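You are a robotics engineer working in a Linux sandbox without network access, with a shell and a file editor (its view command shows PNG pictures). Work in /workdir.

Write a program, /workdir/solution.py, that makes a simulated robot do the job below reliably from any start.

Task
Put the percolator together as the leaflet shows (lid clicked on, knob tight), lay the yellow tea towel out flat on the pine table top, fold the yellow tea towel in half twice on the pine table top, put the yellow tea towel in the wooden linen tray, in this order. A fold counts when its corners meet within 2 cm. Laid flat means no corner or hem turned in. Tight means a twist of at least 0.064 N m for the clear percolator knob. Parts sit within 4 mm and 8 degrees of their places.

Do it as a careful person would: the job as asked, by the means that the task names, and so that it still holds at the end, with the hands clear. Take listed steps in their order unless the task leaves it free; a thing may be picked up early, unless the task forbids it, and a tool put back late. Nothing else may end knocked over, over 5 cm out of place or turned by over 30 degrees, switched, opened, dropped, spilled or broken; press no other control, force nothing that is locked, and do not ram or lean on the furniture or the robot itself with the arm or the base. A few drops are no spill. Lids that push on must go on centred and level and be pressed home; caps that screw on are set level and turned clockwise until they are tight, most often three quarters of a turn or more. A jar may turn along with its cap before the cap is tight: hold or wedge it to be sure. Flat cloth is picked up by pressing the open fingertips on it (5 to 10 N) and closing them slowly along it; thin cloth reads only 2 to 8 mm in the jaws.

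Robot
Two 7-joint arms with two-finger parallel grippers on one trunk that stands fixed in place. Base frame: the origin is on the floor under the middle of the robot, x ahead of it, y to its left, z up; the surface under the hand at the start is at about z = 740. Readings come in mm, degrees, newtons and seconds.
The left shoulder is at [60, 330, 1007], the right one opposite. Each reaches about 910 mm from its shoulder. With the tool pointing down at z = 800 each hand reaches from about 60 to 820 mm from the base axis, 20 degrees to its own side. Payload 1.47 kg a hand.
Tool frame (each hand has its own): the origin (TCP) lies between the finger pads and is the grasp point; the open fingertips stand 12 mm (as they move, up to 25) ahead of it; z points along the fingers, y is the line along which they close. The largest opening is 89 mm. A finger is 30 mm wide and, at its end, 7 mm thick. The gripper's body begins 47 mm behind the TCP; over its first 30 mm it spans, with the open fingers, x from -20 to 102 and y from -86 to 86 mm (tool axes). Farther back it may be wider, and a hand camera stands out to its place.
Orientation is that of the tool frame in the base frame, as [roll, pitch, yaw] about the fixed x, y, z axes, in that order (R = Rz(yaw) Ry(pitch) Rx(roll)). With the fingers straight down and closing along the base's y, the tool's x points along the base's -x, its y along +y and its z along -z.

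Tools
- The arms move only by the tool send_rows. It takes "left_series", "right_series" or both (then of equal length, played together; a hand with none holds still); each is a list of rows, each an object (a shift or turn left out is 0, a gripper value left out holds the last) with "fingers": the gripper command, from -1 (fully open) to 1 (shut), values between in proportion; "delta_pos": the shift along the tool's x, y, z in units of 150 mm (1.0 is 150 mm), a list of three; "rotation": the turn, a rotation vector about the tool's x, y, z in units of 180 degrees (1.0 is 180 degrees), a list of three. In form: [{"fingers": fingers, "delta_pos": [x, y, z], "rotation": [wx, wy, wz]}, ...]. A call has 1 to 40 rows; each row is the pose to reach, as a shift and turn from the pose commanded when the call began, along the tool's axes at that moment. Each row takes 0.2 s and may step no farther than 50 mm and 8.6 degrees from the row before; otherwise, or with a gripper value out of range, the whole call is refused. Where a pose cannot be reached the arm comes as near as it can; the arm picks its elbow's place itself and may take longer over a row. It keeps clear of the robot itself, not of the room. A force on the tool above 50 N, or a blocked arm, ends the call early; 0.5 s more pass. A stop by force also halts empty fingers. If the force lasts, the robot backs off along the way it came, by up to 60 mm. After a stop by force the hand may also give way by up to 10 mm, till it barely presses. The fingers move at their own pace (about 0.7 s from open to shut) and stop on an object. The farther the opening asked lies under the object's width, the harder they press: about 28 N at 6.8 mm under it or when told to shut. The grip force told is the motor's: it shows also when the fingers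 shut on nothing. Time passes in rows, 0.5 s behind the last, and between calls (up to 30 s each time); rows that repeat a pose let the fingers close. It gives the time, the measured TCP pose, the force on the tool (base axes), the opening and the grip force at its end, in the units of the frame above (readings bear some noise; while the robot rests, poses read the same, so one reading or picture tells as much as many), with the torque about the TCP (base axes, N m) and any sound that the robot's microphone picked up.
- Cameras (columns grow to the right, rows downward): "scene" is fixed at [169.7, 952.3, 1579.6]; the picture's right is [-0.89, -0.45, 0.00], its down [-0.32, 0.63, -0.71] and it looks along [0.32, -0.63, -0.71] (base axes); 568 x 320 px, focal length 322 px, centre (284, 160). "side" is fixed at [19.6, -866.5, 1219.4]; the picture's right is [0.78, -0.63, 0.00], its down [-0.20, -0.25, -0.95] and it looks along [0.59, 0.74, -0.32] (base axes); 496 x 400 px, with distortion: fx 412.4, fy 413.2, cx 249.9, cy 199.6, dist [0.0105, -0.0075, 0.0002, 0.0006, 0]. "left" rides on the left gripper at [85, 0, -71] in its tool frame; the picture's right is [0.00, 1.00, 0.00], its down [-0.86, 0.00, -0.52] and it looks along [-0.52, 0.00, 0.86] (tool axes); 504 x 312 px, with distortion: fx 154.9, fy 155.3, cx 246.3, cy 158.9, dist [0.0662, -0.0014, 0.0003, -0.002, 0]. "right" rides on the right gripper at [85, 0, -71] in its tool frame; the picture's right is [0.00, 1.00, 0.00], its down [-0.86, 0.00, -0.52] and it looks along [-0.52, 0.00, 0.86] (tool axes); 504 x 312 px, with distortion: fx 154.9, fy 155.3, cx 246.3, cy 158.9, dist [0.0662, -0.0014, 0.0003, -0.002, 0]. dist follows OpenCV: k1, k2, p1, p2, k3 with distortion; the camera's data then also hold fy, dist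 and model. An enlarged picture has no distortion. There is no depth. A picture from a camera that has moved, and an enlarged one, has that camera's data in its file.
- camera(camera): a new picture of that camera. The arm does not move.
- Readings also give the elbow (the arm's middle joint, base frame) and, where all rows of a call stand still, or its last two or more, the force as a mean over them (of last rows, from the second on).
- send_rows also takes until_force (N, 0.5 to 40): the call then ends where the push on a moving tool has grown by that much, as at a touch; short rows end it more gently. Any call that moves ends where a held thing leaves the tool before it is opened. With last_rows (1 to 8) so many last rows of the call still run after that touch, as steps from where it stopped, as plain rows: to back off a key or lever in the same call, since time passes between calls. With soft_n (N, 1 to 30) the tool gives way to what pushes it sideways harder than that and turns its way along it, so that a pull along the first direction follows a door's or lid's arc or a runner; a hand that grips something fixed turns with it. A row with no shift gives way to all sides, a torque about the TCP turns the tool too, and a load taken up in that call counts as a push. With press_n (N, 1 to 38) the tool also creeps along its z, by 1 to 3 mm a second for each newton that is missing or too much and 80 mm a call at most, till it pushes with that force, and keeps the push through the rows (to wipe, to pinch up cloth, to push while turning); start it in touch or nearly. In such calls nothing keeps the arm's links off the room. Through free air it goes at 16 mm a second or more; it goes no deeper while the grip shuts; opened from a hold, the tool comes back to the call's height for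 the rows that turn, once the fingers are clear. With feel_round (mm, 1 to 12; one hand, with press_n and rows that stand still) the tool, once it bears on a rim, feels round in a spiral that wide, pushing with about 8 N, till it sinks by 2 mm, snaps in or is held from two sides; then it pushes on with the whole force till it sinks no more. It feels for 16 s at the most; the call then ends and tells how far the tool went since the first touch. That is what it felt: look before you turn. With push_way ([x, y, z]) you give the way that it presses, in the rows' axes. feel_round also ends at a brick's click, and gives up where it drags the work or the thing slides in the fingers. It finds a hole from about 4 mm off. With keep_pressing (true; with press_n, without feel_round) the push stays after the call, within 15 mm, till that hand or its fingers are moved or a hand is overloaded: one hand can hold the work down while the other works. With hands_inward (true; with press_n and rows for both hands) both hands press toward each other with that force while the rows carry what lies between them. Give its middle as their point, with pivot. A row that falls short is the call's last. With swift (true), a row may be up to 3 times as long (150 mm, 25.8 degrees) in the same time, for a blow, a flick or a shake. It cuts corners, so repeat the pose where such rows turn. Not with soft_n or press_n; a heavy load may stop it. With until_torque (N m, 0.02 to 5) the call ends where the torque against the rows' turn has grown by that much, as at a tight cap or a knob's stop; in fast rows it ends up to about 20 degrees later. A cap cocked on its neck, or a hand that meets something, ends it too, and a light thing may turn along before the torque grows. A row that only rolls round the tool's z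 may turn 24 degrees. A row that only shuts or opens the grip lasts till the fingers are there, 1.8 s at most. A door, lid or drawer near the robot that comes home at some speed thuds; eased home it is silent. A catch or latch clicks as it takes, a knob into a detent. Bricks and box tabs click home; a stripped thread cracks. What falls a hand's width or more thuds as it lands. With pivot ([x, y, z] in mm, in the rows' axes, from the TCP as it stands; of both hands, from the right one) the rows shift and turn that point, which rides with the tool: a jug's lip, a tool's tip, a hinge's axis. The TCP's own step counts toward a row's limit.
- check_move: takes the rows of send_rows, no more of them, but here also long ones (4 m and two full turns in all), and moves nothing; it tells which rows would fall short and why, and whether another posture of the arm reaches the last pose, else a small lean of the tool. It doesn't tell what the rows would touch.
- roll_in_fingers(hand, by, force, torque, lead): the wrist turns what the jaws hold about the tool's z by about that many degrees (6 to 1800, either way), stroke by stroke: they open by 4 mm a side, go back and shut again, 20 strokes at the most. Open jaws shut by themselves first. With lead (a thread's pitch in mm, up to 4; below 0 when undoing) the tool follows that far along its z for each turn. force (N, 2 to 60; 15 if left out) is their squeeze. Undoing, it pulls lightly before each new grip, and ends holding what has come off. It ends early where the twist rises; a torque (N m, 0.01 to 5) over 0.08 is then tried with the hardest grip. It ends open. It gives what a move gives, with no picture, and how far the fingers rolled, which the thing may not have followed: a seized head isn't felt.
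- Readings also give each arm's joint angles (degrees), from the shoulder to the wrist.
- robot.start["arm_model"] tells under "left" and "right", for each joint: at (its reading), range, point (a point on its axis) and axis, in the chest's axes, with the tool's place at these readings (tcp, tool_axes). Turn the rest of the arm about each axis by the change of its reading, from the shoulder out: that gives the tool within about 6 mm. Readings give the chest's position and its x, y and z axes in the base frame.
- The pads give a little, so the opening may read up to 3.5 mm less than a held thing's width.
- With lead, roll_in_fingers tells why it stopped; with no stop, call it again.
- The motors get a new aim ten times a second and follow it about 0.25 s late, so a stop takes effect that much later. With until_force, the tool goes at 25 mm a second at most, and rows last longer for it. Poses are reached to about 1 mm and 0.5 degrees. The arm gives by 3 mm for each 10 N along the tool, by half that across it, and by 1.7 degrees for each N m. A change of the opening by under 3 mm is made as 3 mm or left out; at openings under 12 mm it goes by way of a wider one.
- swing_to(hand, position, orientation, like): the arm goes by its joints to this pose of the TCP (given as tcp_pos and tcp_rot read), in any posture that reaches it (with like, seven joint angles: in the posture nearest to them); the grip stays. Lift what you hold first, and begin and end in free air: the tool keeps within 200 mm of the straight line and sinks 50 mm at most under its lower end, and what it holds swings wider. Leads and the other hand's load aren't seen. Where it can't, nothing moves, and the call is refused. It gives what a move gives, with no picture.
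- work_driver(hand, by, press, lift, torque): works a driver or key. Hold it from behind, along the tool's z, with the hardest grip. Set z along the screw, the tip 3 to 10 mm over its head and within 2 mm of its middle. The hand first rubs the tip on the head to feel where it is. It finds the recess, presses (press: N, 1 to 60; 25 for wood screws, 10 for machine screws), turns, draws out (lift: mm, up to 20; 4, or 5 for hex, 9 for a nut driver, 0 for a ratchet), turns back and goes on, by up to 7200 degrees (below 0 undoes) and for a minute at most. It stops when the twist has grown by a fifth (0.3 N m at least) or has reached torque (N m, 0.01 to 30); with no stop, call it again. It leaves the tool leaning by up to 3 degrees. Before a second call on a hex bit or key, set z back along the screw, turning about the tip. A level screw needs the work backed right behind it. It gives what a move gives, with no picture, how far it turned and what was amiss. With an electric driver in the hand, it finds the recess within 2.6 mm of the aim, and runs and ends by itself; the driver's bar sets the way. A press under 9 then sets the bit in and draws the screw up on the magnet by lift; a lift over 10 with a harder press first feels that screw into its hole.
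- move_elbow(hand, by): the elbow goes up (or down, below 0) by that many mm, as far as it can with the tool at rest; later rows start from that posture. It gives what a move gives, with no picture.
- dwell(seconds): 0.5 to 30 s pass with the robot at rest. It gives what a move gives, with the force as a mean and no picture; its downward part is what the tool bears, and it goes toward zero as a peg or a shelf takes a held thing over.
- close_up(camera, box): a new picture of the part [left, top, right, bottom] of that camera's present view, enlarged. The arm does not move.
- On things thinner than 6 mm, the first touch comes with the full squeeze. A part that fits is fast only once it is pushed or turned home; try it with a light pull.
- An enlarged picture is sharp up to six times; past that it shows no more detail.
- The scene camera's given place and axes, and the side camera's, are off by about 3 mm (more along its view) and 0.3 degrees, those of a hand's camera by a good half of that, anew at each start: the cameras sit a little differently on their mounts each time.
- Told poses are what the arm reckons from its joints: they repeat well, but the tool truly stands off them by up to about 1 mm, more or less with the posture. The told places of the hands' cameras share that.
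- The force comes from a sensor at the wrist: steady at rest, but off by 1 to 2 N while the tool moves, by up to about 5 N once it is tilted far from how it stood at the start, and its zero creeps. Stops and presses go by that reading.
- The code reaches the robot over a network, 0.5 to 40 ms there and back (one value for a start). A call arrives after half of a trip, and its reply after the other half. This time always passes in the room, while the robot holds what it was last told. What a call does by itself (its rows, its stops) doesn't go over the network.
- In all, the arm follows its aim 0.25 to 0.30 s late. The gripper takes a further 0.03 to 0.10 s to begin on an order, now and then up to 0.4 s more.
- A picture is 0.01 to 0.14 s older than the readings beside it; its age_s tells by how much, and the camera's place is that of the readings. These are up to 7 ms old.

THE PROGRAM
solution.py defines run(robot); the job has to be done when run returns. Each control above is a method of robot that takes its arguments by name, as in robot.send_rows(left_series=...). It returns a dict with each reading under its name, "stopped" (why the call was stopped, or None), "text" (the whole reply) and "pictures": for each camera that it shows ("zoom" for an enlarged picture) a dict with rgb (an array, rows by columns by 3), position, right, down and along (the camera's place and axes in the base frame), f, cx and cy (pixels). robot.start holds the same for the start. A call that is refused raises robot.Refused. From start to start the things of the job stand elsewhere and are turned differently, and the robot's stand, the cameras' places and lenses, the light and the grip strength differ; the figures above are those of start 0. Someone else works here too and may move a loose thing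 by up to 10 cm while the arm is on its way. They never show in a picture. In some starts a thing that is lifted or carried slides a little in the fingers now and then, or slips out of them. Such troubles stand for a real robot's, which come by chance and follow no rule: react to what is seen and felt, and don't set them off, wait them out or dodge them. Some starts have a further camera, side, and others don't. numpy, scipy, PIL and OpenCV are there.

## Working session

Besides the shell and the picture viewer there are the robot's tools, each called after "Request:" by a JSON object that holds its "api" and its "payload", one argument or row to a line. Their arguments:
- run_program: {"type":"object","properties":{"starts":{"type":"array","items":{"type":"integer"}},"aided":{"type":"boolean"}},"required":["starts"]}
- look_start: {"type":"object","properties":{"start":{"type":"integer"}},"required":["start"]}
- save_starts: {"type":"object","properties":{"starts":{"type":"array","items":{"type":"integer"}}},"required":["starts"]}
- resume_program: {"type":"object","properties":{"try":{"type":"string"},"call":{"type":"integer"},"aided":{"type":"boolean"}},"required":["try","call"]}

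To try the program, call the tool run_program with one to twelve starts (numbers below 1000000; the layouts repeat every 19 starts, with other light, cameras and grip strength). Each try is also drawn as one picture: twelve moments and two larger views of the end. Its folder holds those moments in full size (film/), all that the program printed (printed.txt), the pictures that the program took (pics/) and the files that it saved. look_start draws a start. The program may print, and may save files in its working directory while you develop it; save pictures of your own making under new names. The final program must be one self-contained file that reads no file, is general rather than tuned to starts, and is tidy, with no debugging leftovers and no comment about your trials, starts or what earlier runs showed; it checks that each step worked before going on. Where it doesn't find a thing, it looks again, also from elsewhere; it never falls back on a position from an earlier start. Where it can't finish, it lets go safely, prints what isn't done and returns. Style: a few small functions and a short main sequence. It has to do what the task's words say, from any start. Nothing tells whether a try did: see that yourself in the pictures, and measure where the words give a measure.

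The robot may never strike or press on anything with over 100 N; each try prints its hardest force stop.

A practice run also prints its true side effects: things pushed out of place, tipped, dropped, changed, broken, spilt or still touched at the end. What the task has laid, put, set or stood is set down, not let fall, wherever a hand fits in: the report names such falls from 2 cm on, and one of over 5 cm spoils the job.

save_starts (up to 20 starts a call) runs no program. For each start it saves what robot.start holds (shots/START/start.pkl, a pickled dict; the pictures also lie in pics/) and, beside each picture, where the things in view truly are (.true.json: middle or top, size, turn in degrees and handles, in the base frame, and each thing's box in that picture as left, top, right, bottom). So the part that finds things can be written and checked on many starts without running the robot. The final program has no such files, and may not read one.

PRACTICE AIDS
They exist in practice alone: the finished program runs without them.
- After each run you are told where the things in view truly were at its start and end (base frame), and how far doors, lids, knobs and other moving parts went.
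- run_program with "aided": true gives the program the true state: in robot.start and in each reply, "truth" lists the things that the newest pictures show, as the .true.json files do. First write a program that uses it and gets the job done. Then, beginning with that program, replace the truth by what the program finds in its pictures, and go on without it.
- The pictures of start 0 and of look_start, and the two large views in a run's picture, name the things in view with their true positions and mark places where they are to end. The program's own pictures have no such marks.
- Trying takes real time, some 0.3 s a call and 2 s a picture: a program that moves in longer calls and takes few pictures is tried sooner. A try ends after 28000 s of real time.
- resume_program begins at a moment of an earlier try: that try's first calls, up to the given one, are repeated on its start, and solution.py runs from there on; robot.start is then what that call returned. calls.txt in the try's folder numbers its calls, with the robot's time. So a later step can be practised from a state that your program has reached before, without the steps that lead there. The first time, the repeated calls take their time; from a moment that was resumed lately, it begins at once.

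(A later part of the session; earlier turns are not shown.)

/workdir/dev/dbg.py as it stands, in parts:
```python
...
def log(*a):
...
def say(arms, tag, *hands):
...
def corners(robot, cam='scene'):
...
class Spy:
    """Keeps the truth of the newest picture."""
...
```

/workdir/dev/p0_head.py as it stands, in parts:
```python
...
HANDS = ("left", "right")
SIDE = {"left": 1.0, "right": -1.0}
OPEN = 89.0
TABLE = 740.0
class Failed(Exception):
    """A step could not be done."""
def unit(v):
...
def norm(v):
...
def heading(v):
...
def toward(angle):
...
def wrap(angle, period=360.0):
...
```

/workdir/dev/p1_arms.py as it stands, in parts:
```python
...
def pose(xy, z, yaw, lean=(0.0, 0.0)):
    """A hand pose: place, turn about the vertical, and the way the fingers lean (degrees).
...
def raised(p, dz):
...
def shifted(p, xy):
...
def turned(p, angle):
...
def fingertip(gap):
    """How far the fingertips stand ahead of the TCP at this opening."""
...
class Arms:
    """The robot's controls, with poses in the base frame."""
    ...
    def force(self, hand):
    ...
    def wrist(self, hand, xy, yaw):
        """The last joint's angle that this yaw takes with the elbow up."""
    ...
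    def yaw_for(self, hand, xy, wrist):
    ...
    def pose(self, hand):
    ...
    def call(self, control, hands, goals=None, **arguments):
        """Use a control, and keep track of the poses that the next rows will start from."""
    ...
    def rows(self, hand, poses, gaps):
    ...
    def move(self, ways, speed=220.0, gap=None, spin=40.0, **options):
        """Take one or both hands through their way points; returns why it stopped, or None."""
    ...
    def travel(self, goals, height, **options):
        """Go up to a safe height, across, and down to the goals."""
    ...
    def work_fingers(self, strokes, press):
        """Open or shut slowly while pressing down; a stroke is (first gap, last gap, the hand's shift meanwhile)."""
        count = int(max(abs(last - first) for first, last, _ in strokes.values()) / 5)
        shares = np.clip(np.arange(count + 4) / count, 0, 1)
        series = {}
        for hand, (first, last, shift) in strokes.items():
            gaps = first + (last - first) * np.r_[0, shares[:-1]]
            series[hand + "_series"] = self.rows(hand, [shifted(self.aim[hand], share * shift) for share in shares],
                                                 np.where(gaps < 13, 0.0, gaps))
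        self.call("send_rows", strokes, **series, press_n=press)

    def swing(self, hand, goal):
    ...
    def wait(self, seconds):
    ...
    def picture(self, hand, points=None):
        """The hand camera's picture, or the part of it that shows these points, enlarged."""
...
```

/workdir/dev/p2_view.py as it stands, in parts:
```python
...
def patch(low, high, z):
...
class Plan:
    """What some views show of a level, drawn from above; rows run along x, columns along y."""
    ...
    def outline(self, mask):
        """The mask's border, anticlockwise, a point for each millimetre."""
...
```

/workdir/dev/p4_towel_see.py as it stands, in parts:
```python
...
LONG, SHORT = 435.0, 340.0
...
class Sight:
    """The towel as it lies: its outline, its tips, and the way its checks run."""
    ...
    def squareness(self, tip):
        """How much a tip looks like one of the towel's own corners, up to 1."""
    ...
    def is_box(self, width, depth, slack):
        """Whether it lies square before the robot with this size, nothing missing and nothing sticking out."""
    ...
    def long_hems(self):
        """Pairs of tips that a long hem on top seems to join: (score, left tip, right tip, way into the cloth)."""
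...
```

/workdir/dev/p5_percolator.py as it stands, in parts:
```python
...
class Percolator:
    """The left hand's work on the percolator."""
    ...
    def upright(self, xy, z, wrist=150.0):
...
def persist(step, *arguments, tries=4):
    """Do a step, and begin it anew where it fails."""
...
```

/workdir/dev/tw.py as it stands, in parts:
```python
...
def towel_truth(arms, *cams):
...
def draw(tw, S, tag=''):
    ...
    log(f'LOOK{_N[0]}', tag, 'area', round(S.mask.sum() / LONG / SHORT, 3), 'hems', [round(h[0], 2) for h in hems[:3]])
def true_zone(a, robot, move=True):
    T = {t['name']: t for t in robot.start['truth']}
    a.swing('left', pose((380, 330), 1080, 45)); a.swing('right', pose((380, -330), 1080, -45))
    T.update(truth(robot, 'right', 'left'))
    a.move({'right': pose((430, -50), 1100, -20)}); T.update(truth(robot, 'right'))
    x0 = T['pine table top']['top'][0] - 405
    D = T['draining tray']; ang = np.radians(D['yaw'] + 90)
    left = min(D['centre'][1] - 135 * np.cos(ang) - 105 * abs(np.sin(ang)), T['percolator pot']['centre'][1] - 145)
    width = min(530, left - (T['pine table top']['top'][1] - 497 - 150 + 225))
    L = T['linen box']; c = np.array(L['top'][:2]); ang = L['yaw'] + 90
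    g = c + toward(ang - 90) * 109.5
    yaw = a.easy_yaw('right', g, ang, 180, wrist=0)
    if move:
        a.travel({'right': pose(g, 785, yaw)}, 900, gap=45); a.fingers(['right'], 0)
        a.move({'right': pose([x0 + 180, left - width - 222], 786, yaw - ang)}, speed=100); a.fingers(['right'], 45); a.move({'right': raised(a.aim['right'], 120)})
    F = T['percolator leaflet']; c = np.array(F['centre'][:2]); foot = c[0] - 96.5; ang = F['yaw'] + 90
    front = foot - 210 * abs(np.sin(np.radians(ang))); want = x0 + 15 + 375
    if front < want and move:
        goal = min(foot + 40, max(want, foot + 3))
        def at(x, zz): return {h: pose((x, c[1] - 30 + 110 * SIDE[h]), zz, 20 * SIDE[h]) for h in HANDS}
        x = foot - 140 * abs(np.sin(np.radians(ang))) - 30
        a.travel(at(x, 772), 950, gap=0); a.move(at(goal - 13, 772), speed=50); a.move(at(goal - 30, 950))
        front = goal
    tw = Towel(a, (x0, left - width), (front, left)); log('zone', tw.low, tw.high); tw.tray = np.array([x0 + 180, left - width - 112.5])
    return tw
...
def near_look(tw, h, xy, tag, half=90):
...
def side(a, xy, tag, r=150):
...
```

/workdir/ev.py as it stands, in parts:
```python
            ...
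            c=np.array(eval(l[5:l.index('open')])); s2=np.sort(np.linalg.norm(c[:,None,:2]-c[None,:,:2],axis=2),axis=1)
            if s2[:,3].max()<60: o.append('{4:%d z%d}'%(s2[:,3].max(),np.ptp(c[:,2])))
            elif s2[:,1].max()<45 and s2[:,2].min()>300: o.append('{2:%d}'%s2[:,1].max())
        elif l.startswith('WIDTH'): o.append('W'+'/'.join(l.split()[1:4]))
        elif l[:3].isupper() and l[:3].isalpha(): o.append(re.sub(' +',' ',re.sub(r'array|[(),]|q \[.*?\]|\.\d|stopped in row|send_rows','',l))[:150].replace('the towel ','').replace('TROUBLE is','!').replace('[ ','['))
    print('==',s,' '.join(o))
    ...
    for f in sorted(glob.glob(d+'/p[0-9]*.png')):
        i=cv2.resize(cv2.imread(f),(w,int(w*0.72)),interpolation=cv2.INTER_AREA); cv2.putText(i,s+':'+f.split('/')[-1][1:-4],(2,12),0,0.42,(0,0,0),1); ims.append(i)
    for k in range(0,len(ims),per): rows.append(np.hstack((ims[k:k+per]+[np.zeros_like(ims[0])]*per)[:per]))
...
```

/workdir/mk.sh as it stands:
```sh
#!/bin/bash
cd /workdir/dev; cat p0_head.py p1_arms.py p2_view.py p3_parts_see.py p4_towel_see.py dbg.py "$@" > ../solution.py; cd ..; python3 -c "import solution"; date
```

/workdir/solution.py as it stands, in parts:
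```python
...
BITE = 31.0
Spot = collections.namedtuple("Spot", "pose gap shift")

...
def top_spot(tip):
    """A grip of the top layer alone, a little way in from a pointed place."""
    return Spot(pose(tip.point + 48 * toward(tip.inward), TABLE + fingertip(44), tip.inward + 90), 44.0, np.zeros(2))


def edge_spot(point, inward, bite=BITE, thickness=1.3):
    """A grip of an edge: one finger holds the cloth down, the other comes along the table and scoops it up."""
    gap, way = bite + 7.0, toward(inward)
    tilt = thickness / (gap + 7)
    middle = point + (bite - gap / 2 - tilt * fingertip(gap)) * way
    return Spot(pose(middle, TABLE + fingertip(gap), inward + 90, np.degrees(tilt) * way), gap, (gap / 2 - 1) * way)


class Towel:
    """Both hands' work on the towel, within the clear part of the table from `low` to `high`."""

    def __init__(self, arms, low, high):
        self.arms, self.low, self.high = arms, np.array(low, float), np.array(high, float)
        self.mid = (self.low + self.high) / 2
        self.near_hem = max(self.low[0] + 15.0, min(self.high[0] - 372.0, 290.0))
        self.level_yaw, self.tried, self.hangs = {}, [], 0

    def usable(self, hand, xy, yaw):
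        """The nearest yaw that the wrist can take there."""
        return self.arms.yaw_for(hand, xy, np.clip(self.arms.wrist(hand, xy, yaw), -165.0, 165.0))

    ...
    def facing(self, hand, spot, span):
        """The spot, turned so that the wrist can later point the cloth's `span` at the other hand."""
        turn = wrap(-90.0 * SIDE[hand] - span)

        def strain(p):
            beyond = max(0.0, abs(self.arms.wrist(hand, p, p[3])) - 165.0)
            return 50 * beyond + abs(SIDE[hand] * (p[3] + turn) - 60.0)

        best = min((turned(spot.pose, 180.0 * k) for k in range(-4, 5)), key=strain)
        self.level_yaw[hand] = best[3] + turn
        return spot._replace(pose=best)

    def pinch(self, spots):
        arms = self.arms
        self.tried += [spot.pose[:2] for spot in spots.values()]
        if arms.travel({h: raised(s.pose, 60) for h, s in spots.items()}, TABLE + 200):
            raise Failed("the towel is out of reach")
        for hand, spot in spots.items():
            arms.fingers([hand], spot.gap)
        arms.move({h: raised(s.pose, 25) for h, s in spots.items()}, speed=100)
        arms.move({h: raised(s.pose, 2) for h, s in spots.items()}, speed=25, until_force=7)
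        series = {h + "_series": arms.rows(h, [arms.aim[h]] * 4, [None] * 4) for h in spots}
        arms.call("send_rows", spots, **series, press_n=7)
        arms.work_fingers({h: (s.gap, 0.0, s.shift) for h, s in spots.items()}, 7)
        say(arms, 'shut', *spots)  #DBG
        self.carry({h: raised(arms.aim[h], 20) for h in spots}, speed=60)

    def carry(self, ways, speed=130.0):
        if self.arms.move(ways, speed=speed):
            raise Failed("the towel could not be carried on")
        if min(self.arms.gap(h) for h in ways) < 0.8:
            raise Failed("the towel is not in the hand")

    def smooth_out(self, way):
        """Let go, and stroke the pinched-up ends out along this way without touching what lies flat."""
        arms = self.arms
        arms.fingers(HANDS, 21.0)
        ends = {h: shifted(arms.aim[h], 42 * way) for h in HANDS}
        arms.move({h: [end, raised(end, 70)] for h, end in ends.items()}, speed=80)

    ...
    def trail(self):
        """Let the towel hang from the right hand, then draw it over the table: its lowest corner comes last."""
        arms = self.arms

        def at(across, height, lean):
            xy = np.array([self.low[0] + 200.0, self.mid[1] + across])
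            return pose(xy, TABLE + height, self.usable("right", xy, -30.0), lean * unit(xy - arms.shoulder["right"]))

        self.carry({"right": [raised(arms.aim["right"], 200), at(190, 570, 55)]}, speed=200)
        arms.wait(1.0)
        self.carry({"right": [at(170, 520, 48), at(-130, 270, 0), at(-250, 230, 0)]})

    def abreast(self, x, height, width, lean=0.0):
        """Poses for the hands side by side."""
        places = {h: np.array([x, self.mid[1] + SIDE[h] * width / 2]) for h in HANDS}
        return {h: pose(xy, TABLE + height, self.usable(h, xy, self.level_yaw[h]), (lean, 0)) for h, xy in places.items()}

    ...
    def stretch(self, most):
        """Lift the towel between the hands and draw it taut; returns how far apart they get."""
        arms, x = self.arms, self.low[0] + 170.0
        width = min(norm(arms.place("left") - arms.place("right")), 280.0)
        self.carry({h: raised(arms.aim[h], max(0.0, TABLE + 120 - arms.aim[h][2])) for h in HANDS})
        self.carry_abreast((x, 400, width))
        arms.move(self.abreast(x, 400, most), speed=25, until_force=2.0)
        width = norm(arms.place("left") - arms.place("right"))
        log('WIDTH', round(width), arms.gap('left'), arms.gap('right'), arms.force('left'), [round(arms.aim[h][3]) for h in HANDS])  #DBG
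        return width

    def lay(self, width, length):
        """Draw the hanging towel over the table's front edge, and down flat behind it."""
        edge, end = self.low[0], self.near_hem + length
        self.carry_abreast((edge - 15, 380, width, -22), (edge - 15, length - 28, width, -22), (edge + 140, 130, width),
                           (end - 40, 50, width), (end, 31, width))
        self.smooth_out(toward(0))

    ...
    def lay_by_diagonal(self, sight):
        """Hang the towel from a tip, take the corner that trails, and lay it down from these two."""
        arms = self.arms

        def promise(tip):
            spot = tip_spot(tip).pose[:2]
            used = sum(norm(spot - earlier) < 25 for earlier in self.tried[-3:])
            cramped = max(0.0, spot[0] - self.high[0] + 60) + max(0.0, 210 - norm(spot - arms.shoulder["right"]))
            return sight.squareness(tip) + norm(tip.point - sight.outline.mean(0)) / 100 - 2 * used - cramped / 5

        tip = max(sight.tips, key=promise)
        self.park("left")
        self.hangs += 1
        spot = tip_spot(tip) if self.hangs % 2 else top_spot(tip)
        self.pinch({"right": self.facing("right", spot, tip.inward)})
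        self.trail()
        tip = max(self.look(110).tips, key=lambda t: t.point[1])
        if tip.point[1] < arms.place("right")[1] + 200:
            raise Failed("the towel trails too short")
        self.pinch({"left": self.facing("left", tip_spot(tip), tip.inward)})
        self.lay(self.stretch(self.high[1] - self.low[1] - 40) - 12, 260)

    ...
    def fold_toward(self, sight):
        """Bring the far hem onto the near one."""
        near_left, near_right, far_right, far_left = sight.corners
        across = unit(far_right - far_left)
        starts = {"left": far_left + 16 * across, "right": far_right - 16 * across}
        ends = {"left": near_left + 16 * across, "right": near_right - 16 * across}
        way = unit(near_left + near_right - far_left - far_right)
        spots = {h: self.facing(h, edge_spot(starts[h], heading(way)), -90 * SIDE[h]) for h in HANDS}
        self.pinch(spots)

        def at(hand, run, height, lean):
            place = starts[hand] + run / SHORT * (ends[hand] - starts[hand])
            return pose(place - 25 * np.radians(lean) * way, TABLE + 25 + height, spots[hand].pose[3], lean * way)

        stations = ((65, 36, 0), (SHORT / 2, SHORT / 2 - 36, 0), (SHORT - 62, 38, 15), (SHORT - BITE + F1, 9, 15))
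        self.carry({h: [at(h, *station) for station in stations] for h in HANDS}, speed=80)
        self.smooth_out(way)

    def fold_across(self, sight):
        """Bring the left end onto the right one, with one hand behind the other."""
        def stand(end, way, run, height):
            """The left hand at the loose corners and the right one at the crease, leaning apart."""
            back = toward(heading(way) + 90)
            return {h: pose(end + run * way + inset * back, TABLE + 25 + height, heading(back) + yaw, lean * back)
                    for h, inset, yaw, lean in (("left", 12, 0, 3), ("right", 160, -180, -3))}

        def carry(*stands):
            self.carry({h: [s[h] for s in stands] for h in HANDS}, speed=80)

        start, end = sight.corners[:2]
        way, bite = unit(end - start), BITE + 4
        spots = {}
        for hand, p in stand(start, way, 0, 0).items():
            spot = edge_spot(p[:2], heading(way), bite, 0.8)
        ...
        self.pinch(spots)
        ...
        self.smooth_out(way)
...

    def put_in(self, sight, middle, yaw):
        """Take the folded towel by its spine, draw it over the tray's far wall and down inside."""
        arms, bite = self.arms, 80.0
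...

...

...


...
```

```bash
cd /workdir; ls -d runs/024* runs/023*; cat dev/e15.py | head -60; head -c 3500 runs/024_start12/log.txt
```

```text
runs/023_start12
runs/024_start12
def run(robot):
    a = Arms(Spy(robot)); tw = Towel(a, (215, -353), (640, 197))
    a.swing('left', pose((380, 330), 1080, 45)); a.swing('right', pose((380, -330), 1080, -45))
    for xn, d, ln, lf in ((255, 140, 0, 0), (298, 140, 0, 0), (298, 140, 8, -8), (340, 140, 0, 0)):
        for way in (-1, 1):
            def at(y, z=940): return {'left': pose((xn, y), z, 0, (ln, 0)), 'right': pose((xn + d, y), z, -180, (lf, 0))}
            a.move({'left': pose((xn, 200), 940, 0), 'right': pose((xn + d, -200), 940, -180)})
            out = []
            for y in range(0, 400, 50):
                r = a.move(at(way * y, 940 if way < 0 else 960), speed=150)
                err = [round(norm(a.place(h) - at(way * y, 940 if way < 0 else 960)[h][:3])) for h in HANDS]
                if y == 100 and xn == 255: robot.camera(camera='scene'); robot.camera(camera='side')
                if r or max(err) > 3:
                    out.append((way * y, r, err, [str(v)[:120] for k, v in a.now.items() if 'reach' in k])); break
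            log('RES', xn, d, ln, lf, way, out)
            a.move(at(0))
[    7] SHORT {'left': (array([255.2, -18.7, 940. ]), array([255., -50., 940.,   0.,   0.,   0.])), 'right': (array([395.2, -25. , 939.6]), array([ 395.,  -50.,  940., -180.,    0.,    0.]))} ['row 1 (row 1: the arm would meet the other arm; short by 6.0 mm and 0.0 degrees)']
[    7] RES 255 140 0 0 -1 [(-50, 'out of reach', [31, 25], ['row 1 (row 1: the arm would meet the other arm; short by 6.0 mm and 0.0 degrees)'])]
[   14] SHORT {'left': (array([254.6, 299.8, 960. ]), array([255., 300., 960.,   0.,   0.,   0.])), 'right': (array([394.2, 276.9, 959.8]), array([ 395.,  300.,  960., -180.,    0.,    0.]))} ['row 2 (row 2: the arm is stretched; short by 23.0 mm and 0.0 degrees)']
[   14] RES 255 140 0 0 1 [(300, 'out of reach', [0, 23], ['row 2 (row 2: the arm is stretched; short by 23.0 mm and 0.0 degrees)'])]
[   22] SHORT {'left': (array([ 298.7, -254.5,  940. ]), array([ 298., -300.,  940.,    0.,    0.,    0.])), 'right': (array([ 437.8, -275.5,  940.3]), array([ 438., -300.,  940., -180.,    0.,    0.]))} ['row 1 (row 1: the arm would meet the other arm; short by 20.0 mm and 0.0 degrees)']
[   22] RES 298 140 0 0 -1 [(-300, 'out of reach', [46, 25], ['row 1 (row 1: the arm would meet the other arm; short by 20.0 mm and 0.0 degrees)'])]
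[   29] SHORT {'left': (array([297.4, 275. , 959.8]), array([298., 300., 960.,   0.,   0.,   0.])), 'right': (array([438.5, 250.6, 960.1]), array([ 438.,  300.,  960., -180.,    0.,    0.]))} ['row 1 (row 1: the arm is stretched; short by 24.0 mm and 0.0 degrees)']
[   29] RES 298 140 0 0 1 [(300, 'out of reach', [25, 49], ['row 1 (row 1: the arm is stretched; short by 24.0 mm and 0.0 degrees)'])]
[   36] SHORT {'left': (array([ 297.3, -279.2,  939.8]), array([ 298., -300.,  940.,    0.,    8.,    0.])), 'right': (array([ 438.2, -300. ,  940.1]), array([ 438., -300.,  940., -180.,   -8.,    0.]))} ['row 2 (row 2: the arm would meet the other arm; short by 21.0 mm and 0.0 degrees)']
[   36] RES 298 140 8 -8 -1 [(-300, 'out of reach', [21, 0], ['row 2 (row 2: the arm would meet the other arm; short by 21.0 mm and 0.0 degrees)'])]
[   43] SHORT {'left': (array([298.3, 250. , 959.6]), array([298., 250., 960.,   0.,   8.,   0.])), 'right': (array([437.1, 224.9, 959.5]), array([ 438.,  250.,  960., -180.,   -8.,    0.]))} ['row 2 (row 2: the arm is stretched; short by 25.0 mm and 0.0 degrees)']
[   43] RES 298 140 8 -8 1 [(250, 'out of reach', [0, 25], ['row 2 (row 2: the arm is stretched; short by 25.0 mm and 0.0 degrees)'])]
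[   48] RES 340 140 0 0 -1 [(-100, None, [6, 1], ['row 2 (row 2: the arm would meet the other arm; short by 6.0 mm and 0.0 degrees)'])]
[   54] SHORT {'left': (array([339.9, 225.1, 959.6]), array([340., 250., 960.,   0.,   0.,   0.])), 'right': (array([479.8, 221.5, 960. ]), array([ 480.,  250.,  960., -180.,    0.,    0.]))} ['row 1 (row 1: the arm is stretched; short by 3.0 mm and 0.0 degrees)']
[   54] RES 340 140 0 0 1 [(250, 'out of reach', [25, 29], ['row 1 (row 1: the arm is stretched; short by 3.0 mm and 0.0 degrees)'])]
```

```bash
cd /workdir; cp dev/p6_towel.py dev/old2_p6.py; python3 - <<'E'
import re
p='dev/p1_arms.py'; s=open(p).read()
s=s.replace("count = int(max(abs(last - first) for first, last, _ in strokes.values()) / 5)","count = max(1, int(max(abs(last - first) for first, last, _ in strokes.values()) / 5))")
s=s.replace('''        self.call("send_rows", strokes, **series, press_n=press)
''','''        return self.call("send_rows", strokes, **series, press_n=press)
''')
open(p,'w').write(s)
E
cat > dev/p6_towel.py <<'E'
# ---------------------------------------------------------------- handling the towel

Spot = collections.namedtuple("Spot", "pose gap shift")


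def level_spot(point, yaw, gap):
    return Spot(pose(point, TABLE + fingertip(gap), yaw), gap, np.zeros(2))


def top_spot(tip):
    """A grip of the top layer alone, a little way in from a pointed place."""
    return level_spot(tip.point + 48 * toward(tip.inward), tip.inward + 90, 44.0)


def edge_spot(point, inward, bite, thickness=1.3):
    """A grip of an edge: one finger holds the cloth down, the other comes along the table and scoops it up."""
    gap, way = bite + 7.0, toward(inward)
    tilt = thickness / (gap + 7)
    middle = point + (bite - gap / 2 - tilt * fingertip(gap)) * way
    return Spot(pose(middle, TABLE + fingertip(gap), inward + 90, np.degrees(tilt) * way), gap, (gap / 2 - 1) * way)


def tip_spot(sight, tip, inward):
    """A grip of a pointed place: of a flat corner by the hem that lies across `inward`, else across the point."""
    if sight.squareness(tip) > 0.4:
        swing = 45.0 if wrap(inward - tip.inward) > 0 else -45.0
        return edge_spot(tip.point + 17 * toward(tip.inward - swing), tip.inward + swing, BITE)
    middle = tip.point + 24 * toward(tip.inward)
    steps = np.arange(-40.0, 41.0)
    across = toward(tip.inward + 90)
    covered = steps[sight.at(sight.mask, middle + steps[:, None] * across)]
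    low, high = (covered.min(), covered.max()) if len(covered) else (0.0, 0.0)
    return level_spot(middle + (low + high) / 2 * across, tip.inward, float(np.clip(high - low + 8, 46, 70)))


class Towel:
    """Both hands' work on the towel, within the clear part of the table from `low` to `high`."""

    def __init__(self, arms, low, high):
        self.arms, self.low, self.high = arms, np.array(low, float), np.array(high, float)
        self.mid = np.array([self.low[0] + 200.0, self.high[1] - 270.0])
        self.near_hem = max(self.low[0] + 15.0, min(self.high[0] - 372.0, 290.0))
        self.level_yaw, self.tried, self.hem_helps = {}, [], True

    def usable(self, hand, xy, yaw):
        """The nearest yaw that the wrist can take there."""
        return self.arms.yaw_for(hand, xy, np.clip(self.arms.wrist(hand, xy, yaw), -165.0, 165.0))

    def park(self, *hands):
        goals = {h: pose((330, 450 * SIDE[h]), TABLE + 340, 70 * SIDE[h]) for h in hands}
        self.arms.travel(goals, TABLE + 260, gap=OPEN)
        for hand, goal in goals.items():
            self.arms.swing(hand, goal)

    def sight(self, low, high):
        plan = Plan([self.arms.picture("left", patch(low, high, TABLE))], low, high, TABLE + 2)
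        return Sight(plan, (plan.xy[..., 0] > self.low[0] + 2) & (plan.xy[..., 0] < self.high[0] - 2))

    def look(self, across=0.0, closely=True):
        xy = np.array([self.mid[0] + 10.0, max(self.mid[1] + across, -40.0)])
        self.arms.travel({"left": pose(xy, TABLE + 380, self.usable("left", xy, 0.0), (-8, 0))}, TABLE + 260, gap=OPEN)
        sight = self.sight(self.low - [10, 20], self.high + [10, 60])
        if closely:
            sight = self.sight(np.floor(sight.outline.min(0) - 40), np.ceil(sight.outline.max(0) + 40))
        draw(self, sight)  #DBG
        return sight

    def cramp(self, hand, spot):
        """By how much the hand at this spot would be short of room or of reach."""
        place, ahead, across = spot.pose[:2], toward(spot.pose[3]), toward(spot.pose[3] + 90)
        fingers = np.array([place + a * ahead + b * across * (spot.gap / 2 + 7) for a in (-15, 15) for b in (-1, 1)])
        body = np.array([place + a * ahead + b * across for a in (-102, 20) for b in (-70, 70)])
        radius = norm(place - self.arms.shoulder[hand])
        return max(0.0, self.low[1] + 25 - fingers[:, 1].min(), fingers[:, 1].max() - self.high[1] - 10,
                   self.low[0] + 5 - place[0], fingers[:, 0].max() - self.high[0] + 3,
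                   *(body.max(0) - self.high - [40, 70]), radius - 675, 195 - radius,
                   abs(self.arms.wrist(hand, place, spot.pose[3])) - 168)

    def facing(self, hand, spot, span):
        """The spot, turned so that the wrist can later point the cloth's `span` at the other hand."""
        turn = wrap(-90.0 * SIDE[hand] - span)
        best = min((spot._replace(pose=turned(spot.pose, 180.0 * k)) for k in range(-4, 5)),
                   key=lambda s: 50 * self.cramp(hand, s) + abs(SIDE[hand] * (s.pose[3] + turn) - 60.0))
        self.level_yaw[hand] = best.pose[3] + turn
        return best

    def pinch(self, spots):
        arms = self.arms
        self.tried += [spot.pose[:2] for spot in spots.values()]
        if arms.travel({h: raised(s.pose, 70) for h, s in spots.items()}, TABLE + 200):
            raise Failed("the towel is out of reach")
        for hand, spot in spots.items():
            arms.fingers([hand], spot.gap)
        arms.move({h: raised(s.pose, 45) for h, s in spots.items()}, speed=100)
        arms.move({h: raised(s.pose, 2) for h, s in spots.items()}, speed=25, until_force=7)
        series = {h + "_series": arms.rows(h, [arms.aim[h]] * 4, [None] * 4) for h in spots}
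        arms.call("send_rows", spots, **series, press_n=7)
        if max(arms.place(h)[2] - s.pose[2] for h, s in spots.items()) > 22:
            raise Failed("something is in the way of the fingers")
        gaps = {h: s.gap for h, s in spots.items()}
        for _ in range(8):
            if not arms.work_fingers({h: (gaps[h], 0.0, s.shift * gaps[h] / s.gap) for h, s in spots.items()}, 7):
                break
            gaps = {h: arms.gap(h) for h in spots}
        say(arms, 'shut', *spots)  #DBG
        self.carry({h: raised(arms.aim[h], 20) for h in spots}, speed=60)

    def holds(self, hand):
        return 0.8 < self.arms.gap(hand) < 18

    def carry(self, ways, speed=130.0):
        if self.arms.move(ways, speed=speed):
            raise Failed("the towel could not be carried on")
        if not all(self.holds(h) for h in ways):
            raise Failed("the towel is not in the hand")

    def smooth_out(self, way):
        """Let go, and stroke the pinched-up ends out along this way without touching what lies flat."""
        arms = self.arms
        arms.fingers(HANDS, 21.0)
        ends = {h: shifted(arms.aim[h], 42 * way) for h in HANDS}
        arms.move({h: [end, raised(end, 70)] for h, end in ends.items()}, speed=80)

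    def let_go(self):
        """Set down whatever the hands hold, in the middle of the clear part."""
        arms = self.arms
        holding = sorted((h for h in HANDS if self.holds(h)), key=lambda h: arms.aim[h][2])
        for hand in sorted(HANDS, key=lambda h: holding.index(h) if h in holding else -1):
            place = arms.aim[hand]
            if hand in holding and place[2] > TABLE + 70:
                xy = self.mid + [60, 150 * SIDE[hand]]
                yaw = self.usable(hand, xy, place[3])
                arms.move({hand: [pose(xy - [60, 40 * SIDE[hand]], place[2], yaw), pose(xy, TABLE + 45, yaw)]}, speed=150)
            arms.fingers([hand], max(50.0, arms.gap(hand)))
            arms.move({hand: raised(arms.aim[hand], 60)})
            self.park(hand)

    # ---- spreading

    def trail(self):
        """Let the towel hang from the right hand, then draw it over the table: its lowest corner comes last."""
        arms = self.arms

        def at(across, height, lean):
            xy = self.mid + [0, across]
            return pose(xy, TABLE + height, self.usable("right", xy, -30.0), lean * unit(xy - arms.shoulder["right"]))

        self.carry({"right": [raised(arms.aim["right"], 120), at(190, 570, 55)]}, speed=200)
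        arms.wait(1.0)
        self.carry({"right": [at(170, 520, 48), at(-130, 270, 0), at(-250, 230, 0)]})

    def abreast(self, x, height, width, lean=0.0):
        """Poses for the hands side by side."""
        places = {h: np.array([x, self.mid[1] + SIDE[h] * width / 2]) for h in HANDS}
        return {h: pose(xy, TABLE + height, self.usable(h, xy, self.level_yaw[h]), (lean, 0)) for h, xy in places.items()}

    def carry_abreast(self, *stations):
        way = [self.abreast(*station) for station in stations]
        self.carry({h: [poses[h] for poses in way] for h in HANDS})

    def stretch(self, most):
        """Lift the towel between the hands and draw it taut; returns how far apart they get."""
        arms, x = self.arms, self.low[0] + 170.0
        width = min(norm(arms.place("left") - arms.place("right")), 280.0)
        self.carry({h: raised(arms.aim[h], max(0.0, TABLE + 120 - arms.aim[h][2])) for h in HANDS})
        self.carry_abreast((x, 400, width))
        arms.move(self.abreast(x, 400, most), speed=25, until_force=2.0)
        width = norm(arms.place("left") - arms.place("right"))
        log('WIDTH', round(width), arms.gap('left'), arms.gap('right'), arms.force('left'), [round(arms.aim[h][3]) for h in HANDS])  #DBG
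        return width

    def lay(self, width, length):
        """Draw the hanging towel over the table's front edge, and down flat behind it."""
        edge, end = self.low[0], self.near_hem + length
        self.carry_abreast((edge - 15, 380, width, -22), (edge - 15, length - 28, width, -22), (edge + 140, 130, width),
                           (end - 40, 50, width), (end, 31, width))
        self.smooth_out(toward(0))

    def hem_spots(self, sight):
        """Grips for the ends of the likeliest long hem that the hands can get at, if there is one."""
        for score, left, right, inward in sight.long_hems():
            spots = {hand: self.facing(hand, tip_spot(sight, tip, inward), heading(other.point - tip.point))
                     for hand, tip, other in (("left", left, right), ("right", right, left))}
            log('HEM', round(score, 2), [(round(s.gap), round(self.cramp(h, s))) for h, s in spots.items()]) if score > 0.55 else 0  #DBG
            if score > 0.55 and not any(self.cramp(h, s) for h, s in spots.items()):
                return spots
        return None

    def first_spot(self, sight):
        """Where to take the towel to let it hang: best by one of its own corners."""
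        middle = sight.outline.mean(0)
        choices = [(-9.0, level_spot(middle, 0.0, 60.0), 0.0)]
        for tip in sight.tips:
            worth = sight.squareness(tip) + norm(tip.point - middle) / 100
            choices += [(worth, tip_spot(sight, tip, tip.inward + turn), tip.inward) for turn in (-45, 45)]
            choices += [(worth - (0.5 if self.hem_helps else -0.5), top_spot(tip), tip.inward)]

        def promise(choice):
            spot = self.facing("right", *choice[1:])
            used = sum(norm(spot.pose[:2] - earlier) < 30 for earlier in self.tried[-3:])
            return choice[0] - 2 * used - self.cramp("right", spot) - 10 * bool(self.cramp("right", spot))

        return self.facing("right", *max(choices, key=promise)[1:])

    def lay_by_diagonal(self, sight):
        """Hang the towel from a tip, take the corner that trails, and lay it down from these two."""
        arms = self.arms
        self.park("left")
        self.pinch({"right": self.first_spot(sight)})
        self.trail()
        sight = self.look(110, closely=False)
        tip = max(sight.tips, key=lambda t: t.point[1])
        log('TRAIL', round(tip.point[1] - arms.place("right")[1]), round(sight.squareness(tip), 1))  #DBG
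        spot = self.facing("left", tip_spot(sight, tip, tip.inward + 45 * np.sign(wrap(-90 - tip.inward))), tip.inward)
        if tip.point[1] < arms.place("right")[1] + 270 or self.cramp("left", spot):
            self.park("left")
            down = shifted(raised(arms.aim["right"], -180), (0, 10))
            arms.move({"right": down}, speed=130)
            raise Failed("the towel trails too short")
        self.pinch({"left": spot})
        self.lay(self.stretch(500.0) - 20, 260)

    def spread(self, sight):
        spots = self.hem_spots(sight) if self.hem_helps else None
        if spots:
            self.pinch(spots)
            self.lay(self.stretch(LONG) - 6, SHORT - BITE)
        else:
            self.lay_by_diagonal(sight)
        return bool(spots)

    # ---- folding

    def fold_toward(self, sight):
        """Bring the far hem onto the near one."""
        near_left, near_right, far_right, far_left = sight.corners
        across = unit(far_right - far_left)
        starts = {"left": far_left + 17 * across, "right": far_right - 17 * across}
        ends = {"left": near_left + 17 * across, "right": near_right - 17 * across}
        way = unit(near_left + near_right - far_left - far_right)
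        spots = {h: self.facing(h, edge_spot(starts[h], heading(way), BITE), -90 * SIDE[h]) for h in HANDS}
        self.pinch(spots)

        def at(hand, run, height, lean):
            place = starts[hand] + run / SHORT * (ends[hand] - starts[hand])
            return pose(place - 25 * np.radians(lean) * way, TABLE + 25 + height, spots[hand].pose[3], lean * way)

        stations = ((BITE + 34, 36, 0), (SHORT / 2, SHORT / 2 - BITE - 5, 0), (SHORT - BITE - 31, 38, 15), (SHORT - BITE + F1, 9, 15))
        self.carry({h: [at(h, *station) for station in stations] for h in HANDS}, speed=80)
        self.smooth_out(way)

    def fold_across(self, sight):
        """Bring the left end onto the right one, with one hand behind the other."""
        def stand(end, way, run, height):
            """The left hand at the loose corners and the right one at the crease, leaning apart."""
            back = toward(heading(way) + 90)
            return {h: pose(end + run * way + inset * back, TABLE + 25 + height, heading(back) + yaw, lean * back)
                    for h, inset, yaw, lean in (("left", 11, 0, 4), ("right", 161, -180, -4))}

        def carry(*stands):
            self.carry({h: [s[h] for s in stands] for h in HANDS}, speed=80)

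        near_left, end, _, far_left = sight.corners
        way, bite = unit(end - near_left), BITE2
        spots = {}
        for hand, inset, yaw in (("left", 14, 90), ("right", 158, -90)):
            spot = edge_spot(near_left + inset * unit(far_left - near_left), heading(way), bite, 1.0)
            spots[hand] = spot._replace(pose=turned(spot.pose, yaw - 90))
        self.arms.travel({"left": pose((300, 330), TABLE + 260, 0)}, TABLE + 260)
        self.pinch(spots)
        drag = max(0.0, -190 - end[1])
        carry(stand(near_left, way, 125, 115), stand(near_left, way, LONG / 2 - 95 - drag - min(drag, 40), 150),
              stand(near_left, way, LONG / 2 - drag, LONG / 2 - bite - 10))
        below = self.arms.place("left")[1] - 50
        sight = self.sight(np.array([self.low[0], below - 260]), np.array([self.near_hem + 260, below]))
        draw(self, sight); corners = sight.corners  #DBG
        end, way = corners[1], unit(corners[1] - corners[0])
        carry(stand(end, way, -bite - 45, 50), stand(end, way, F2 - bite, 15))
        self.smooth_out(way)
        self.arms.move({h: shifted(raised(self.arms.aim[h], 100), (0, 150 * SIDE[h])) for h in HANDS})

    def put_in(self, sight, middle, yaw):
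        """Take the folded towel by its spine, draw it over the tray's far wall and down inside."""
        arms, bite = self.arms, 80.0
        near_left, near_right, far_right, far_left = sight.corners
        spine, way = (near_left + far_left) / 2, unit(near_right + far_right - near_left - far_left)
        spot = edge_spot(spine, heading(way), bite, 5.0)
        spot = spot._replace(pose=turned(spot.pose, -180), shift=spot.shift + BIAS * way)
        self.park("left")
        self.pinch({"right": spot})
        length, back = 165.0, toward(yaw + 180)

        def at(run, height):
            return pose(middle + (run - 136.5) * back, TABLE + 31 + height, yaw - 90)

        lifted = [pose(spine + run * way, TABLE + height, spot.pose[3]) for run, height in ((110, 155), (150, 245))]
        self.carry({"right": lifted + [at(-50, 220)]})
        towel_truth(arms, 'right')  #DBG
        self.carry({"right": [at(-50, length), at(30, length - 10), at(100, 120), at(length - 15, 70),
                              at(length + 12, 35), at(length + 26, 15)]}, speed=80)
        arms.fingers(["right"], [0, 0, 0], press_n=4)
        arms.work_fingers({"right": (10.0, 76.0, 23 * back)}, 4)
        arms.move({"right": raised(arms.aim["right"], 120)}, speed=100)
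E
python3 - <<'E'
p='/workdir/dev/p6_towel.py'; s=open(p).read()
s=s.replace('''        self.smooth_out(way)
        self.arms.move({h: shifted(raised(self.arms.aim[h], 100), (0, 150 * SIDE[h])) for h in HANDS})
''','''        self.smooth_out(way, 10 * toward(heading(way) - 90))
        self.arms.move({h: shifted(raised(self.arms.aim[h], 100), (0, 150 * SIDE[h])) for h in HANDS})
''')
s=s.replace('''    def smooth_out(self, way):''','''    def smooth_out(self, way, apart=np.zeros(2)):''')
s=s.replace('''[end, raised(end, 70)] for h, end''','''[end, shifted(raised(end, 70), SIDE[h] * apart)] for h, end''')
open(p,'w').write(s)
p='/workdir/dev/tw.py'; s=open(p).read()
s=s.replace("width = min(530, left - (T['pine table top']['top'][1] - 497 - 150 + 225))","width = min(590, left - (T['pine table top']['top'][1] - 497 - 190 + 225))")
s=s.replace("def true_zone(a, robot, move=True):\n","def true_zone(a, robot, move=True):\n    pc = Percolator(a); a.swing('left', pc.upright((400, 330), TABLE + 440)); persist(pc.calibrate)\n")
open(p,'w').write(s)
p='/workdir/ev.py'; s=open(p).read()
s=s.replace("if s2[:,3].max()<60:","if 'open True' in l: o.append('{open}')\n            elif s2[:,3].max()<60:")
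s=s.replace("i=cv2.resize(cv2.imread(f),(w,int(w*0.72)),interpolation=cv2.INTER_AREA);","i=cv2.imread(f); k=min(w/i.shape[1],int(w*0.72)/i.shape[0],w/400); i=cv2.resize(i,None,fx=k,fy=k,interpolation=cv2.INTER_AREA)[:int(w*.72),:w]; i=cv2.copyMakeBorder(i,0,int(w*.72)-i.shape[0],0,w-i.shape[1],0,value=(70,70,70));")
open(p,'w').write(s)
E
cat > dev/e21.py <<'E'
def cloth(tw, rounds=9, stage=0):
    a = tw.arms
    tw.park('left', 'right'); by_hem = False
    for _ in range(rounds):
        try:
            S = tw.look()
            if S.is_box(LONG, SHORT, 12): log('FOLD1'); stage = 1; tw.fold_toward(S)
            elif stage >= 1 and S.is_box(LONG, SHORT / 2 + 3, 18): log('FOLD2'); stage = 2; tw.fold_across(S)
            elif stage >= 2 and S.is_box(LONG / 2 + 3, SHORT / 2 + 3, 22):
                log('AWAY'); tw.put_in(S, tw.tray, 0.0)
                a.move({'right': pose(tw.tray + [40, 0], TABLE + 260, -20)}); near_look(tw, 'right', tw.tray, 'end', 160); log('DONE', a.now['t']); return
            else:
                tw.hem_helps = not (stage or by_hem and S.mask.sum() < 0.68 * LONG * SHORT)
                stage, by_hem = 0, False
                by_hem = tw.spread(S)
        except Failed as trouble:
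            log('TROUBLE', trouble); tw.let_go()
        tw.park('right', 'left')
        if a.now['t'] > LIMIT: break
    tw.look()
E
cat > dev/v.py <<'E'
F1 = 8.0; F2 = 7.0; BIAS = 3.0; BITE = 31.0; BITE2 = 35.0; LIMIT = 480
def run(robot):
    global BITE, BITE2
    k = int(robot.start['truth'][0]['centre'][0]) if 'centre' in robot.start['truth'][0] else 0
    BITE, BITE2 = (31.0, 38.0)[k % 2], (36.0, 46.0)[k // 2 % 2]; log('VAR', BITE, BITE2)
    a = Arms(Spy(robot)); cloth(true_zone(a, robot), 10)
E
./mk.sh p5_percolator.py p6_towel.py tw.py e21.py v.py
```

```text
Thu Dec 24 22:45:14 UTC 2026
```

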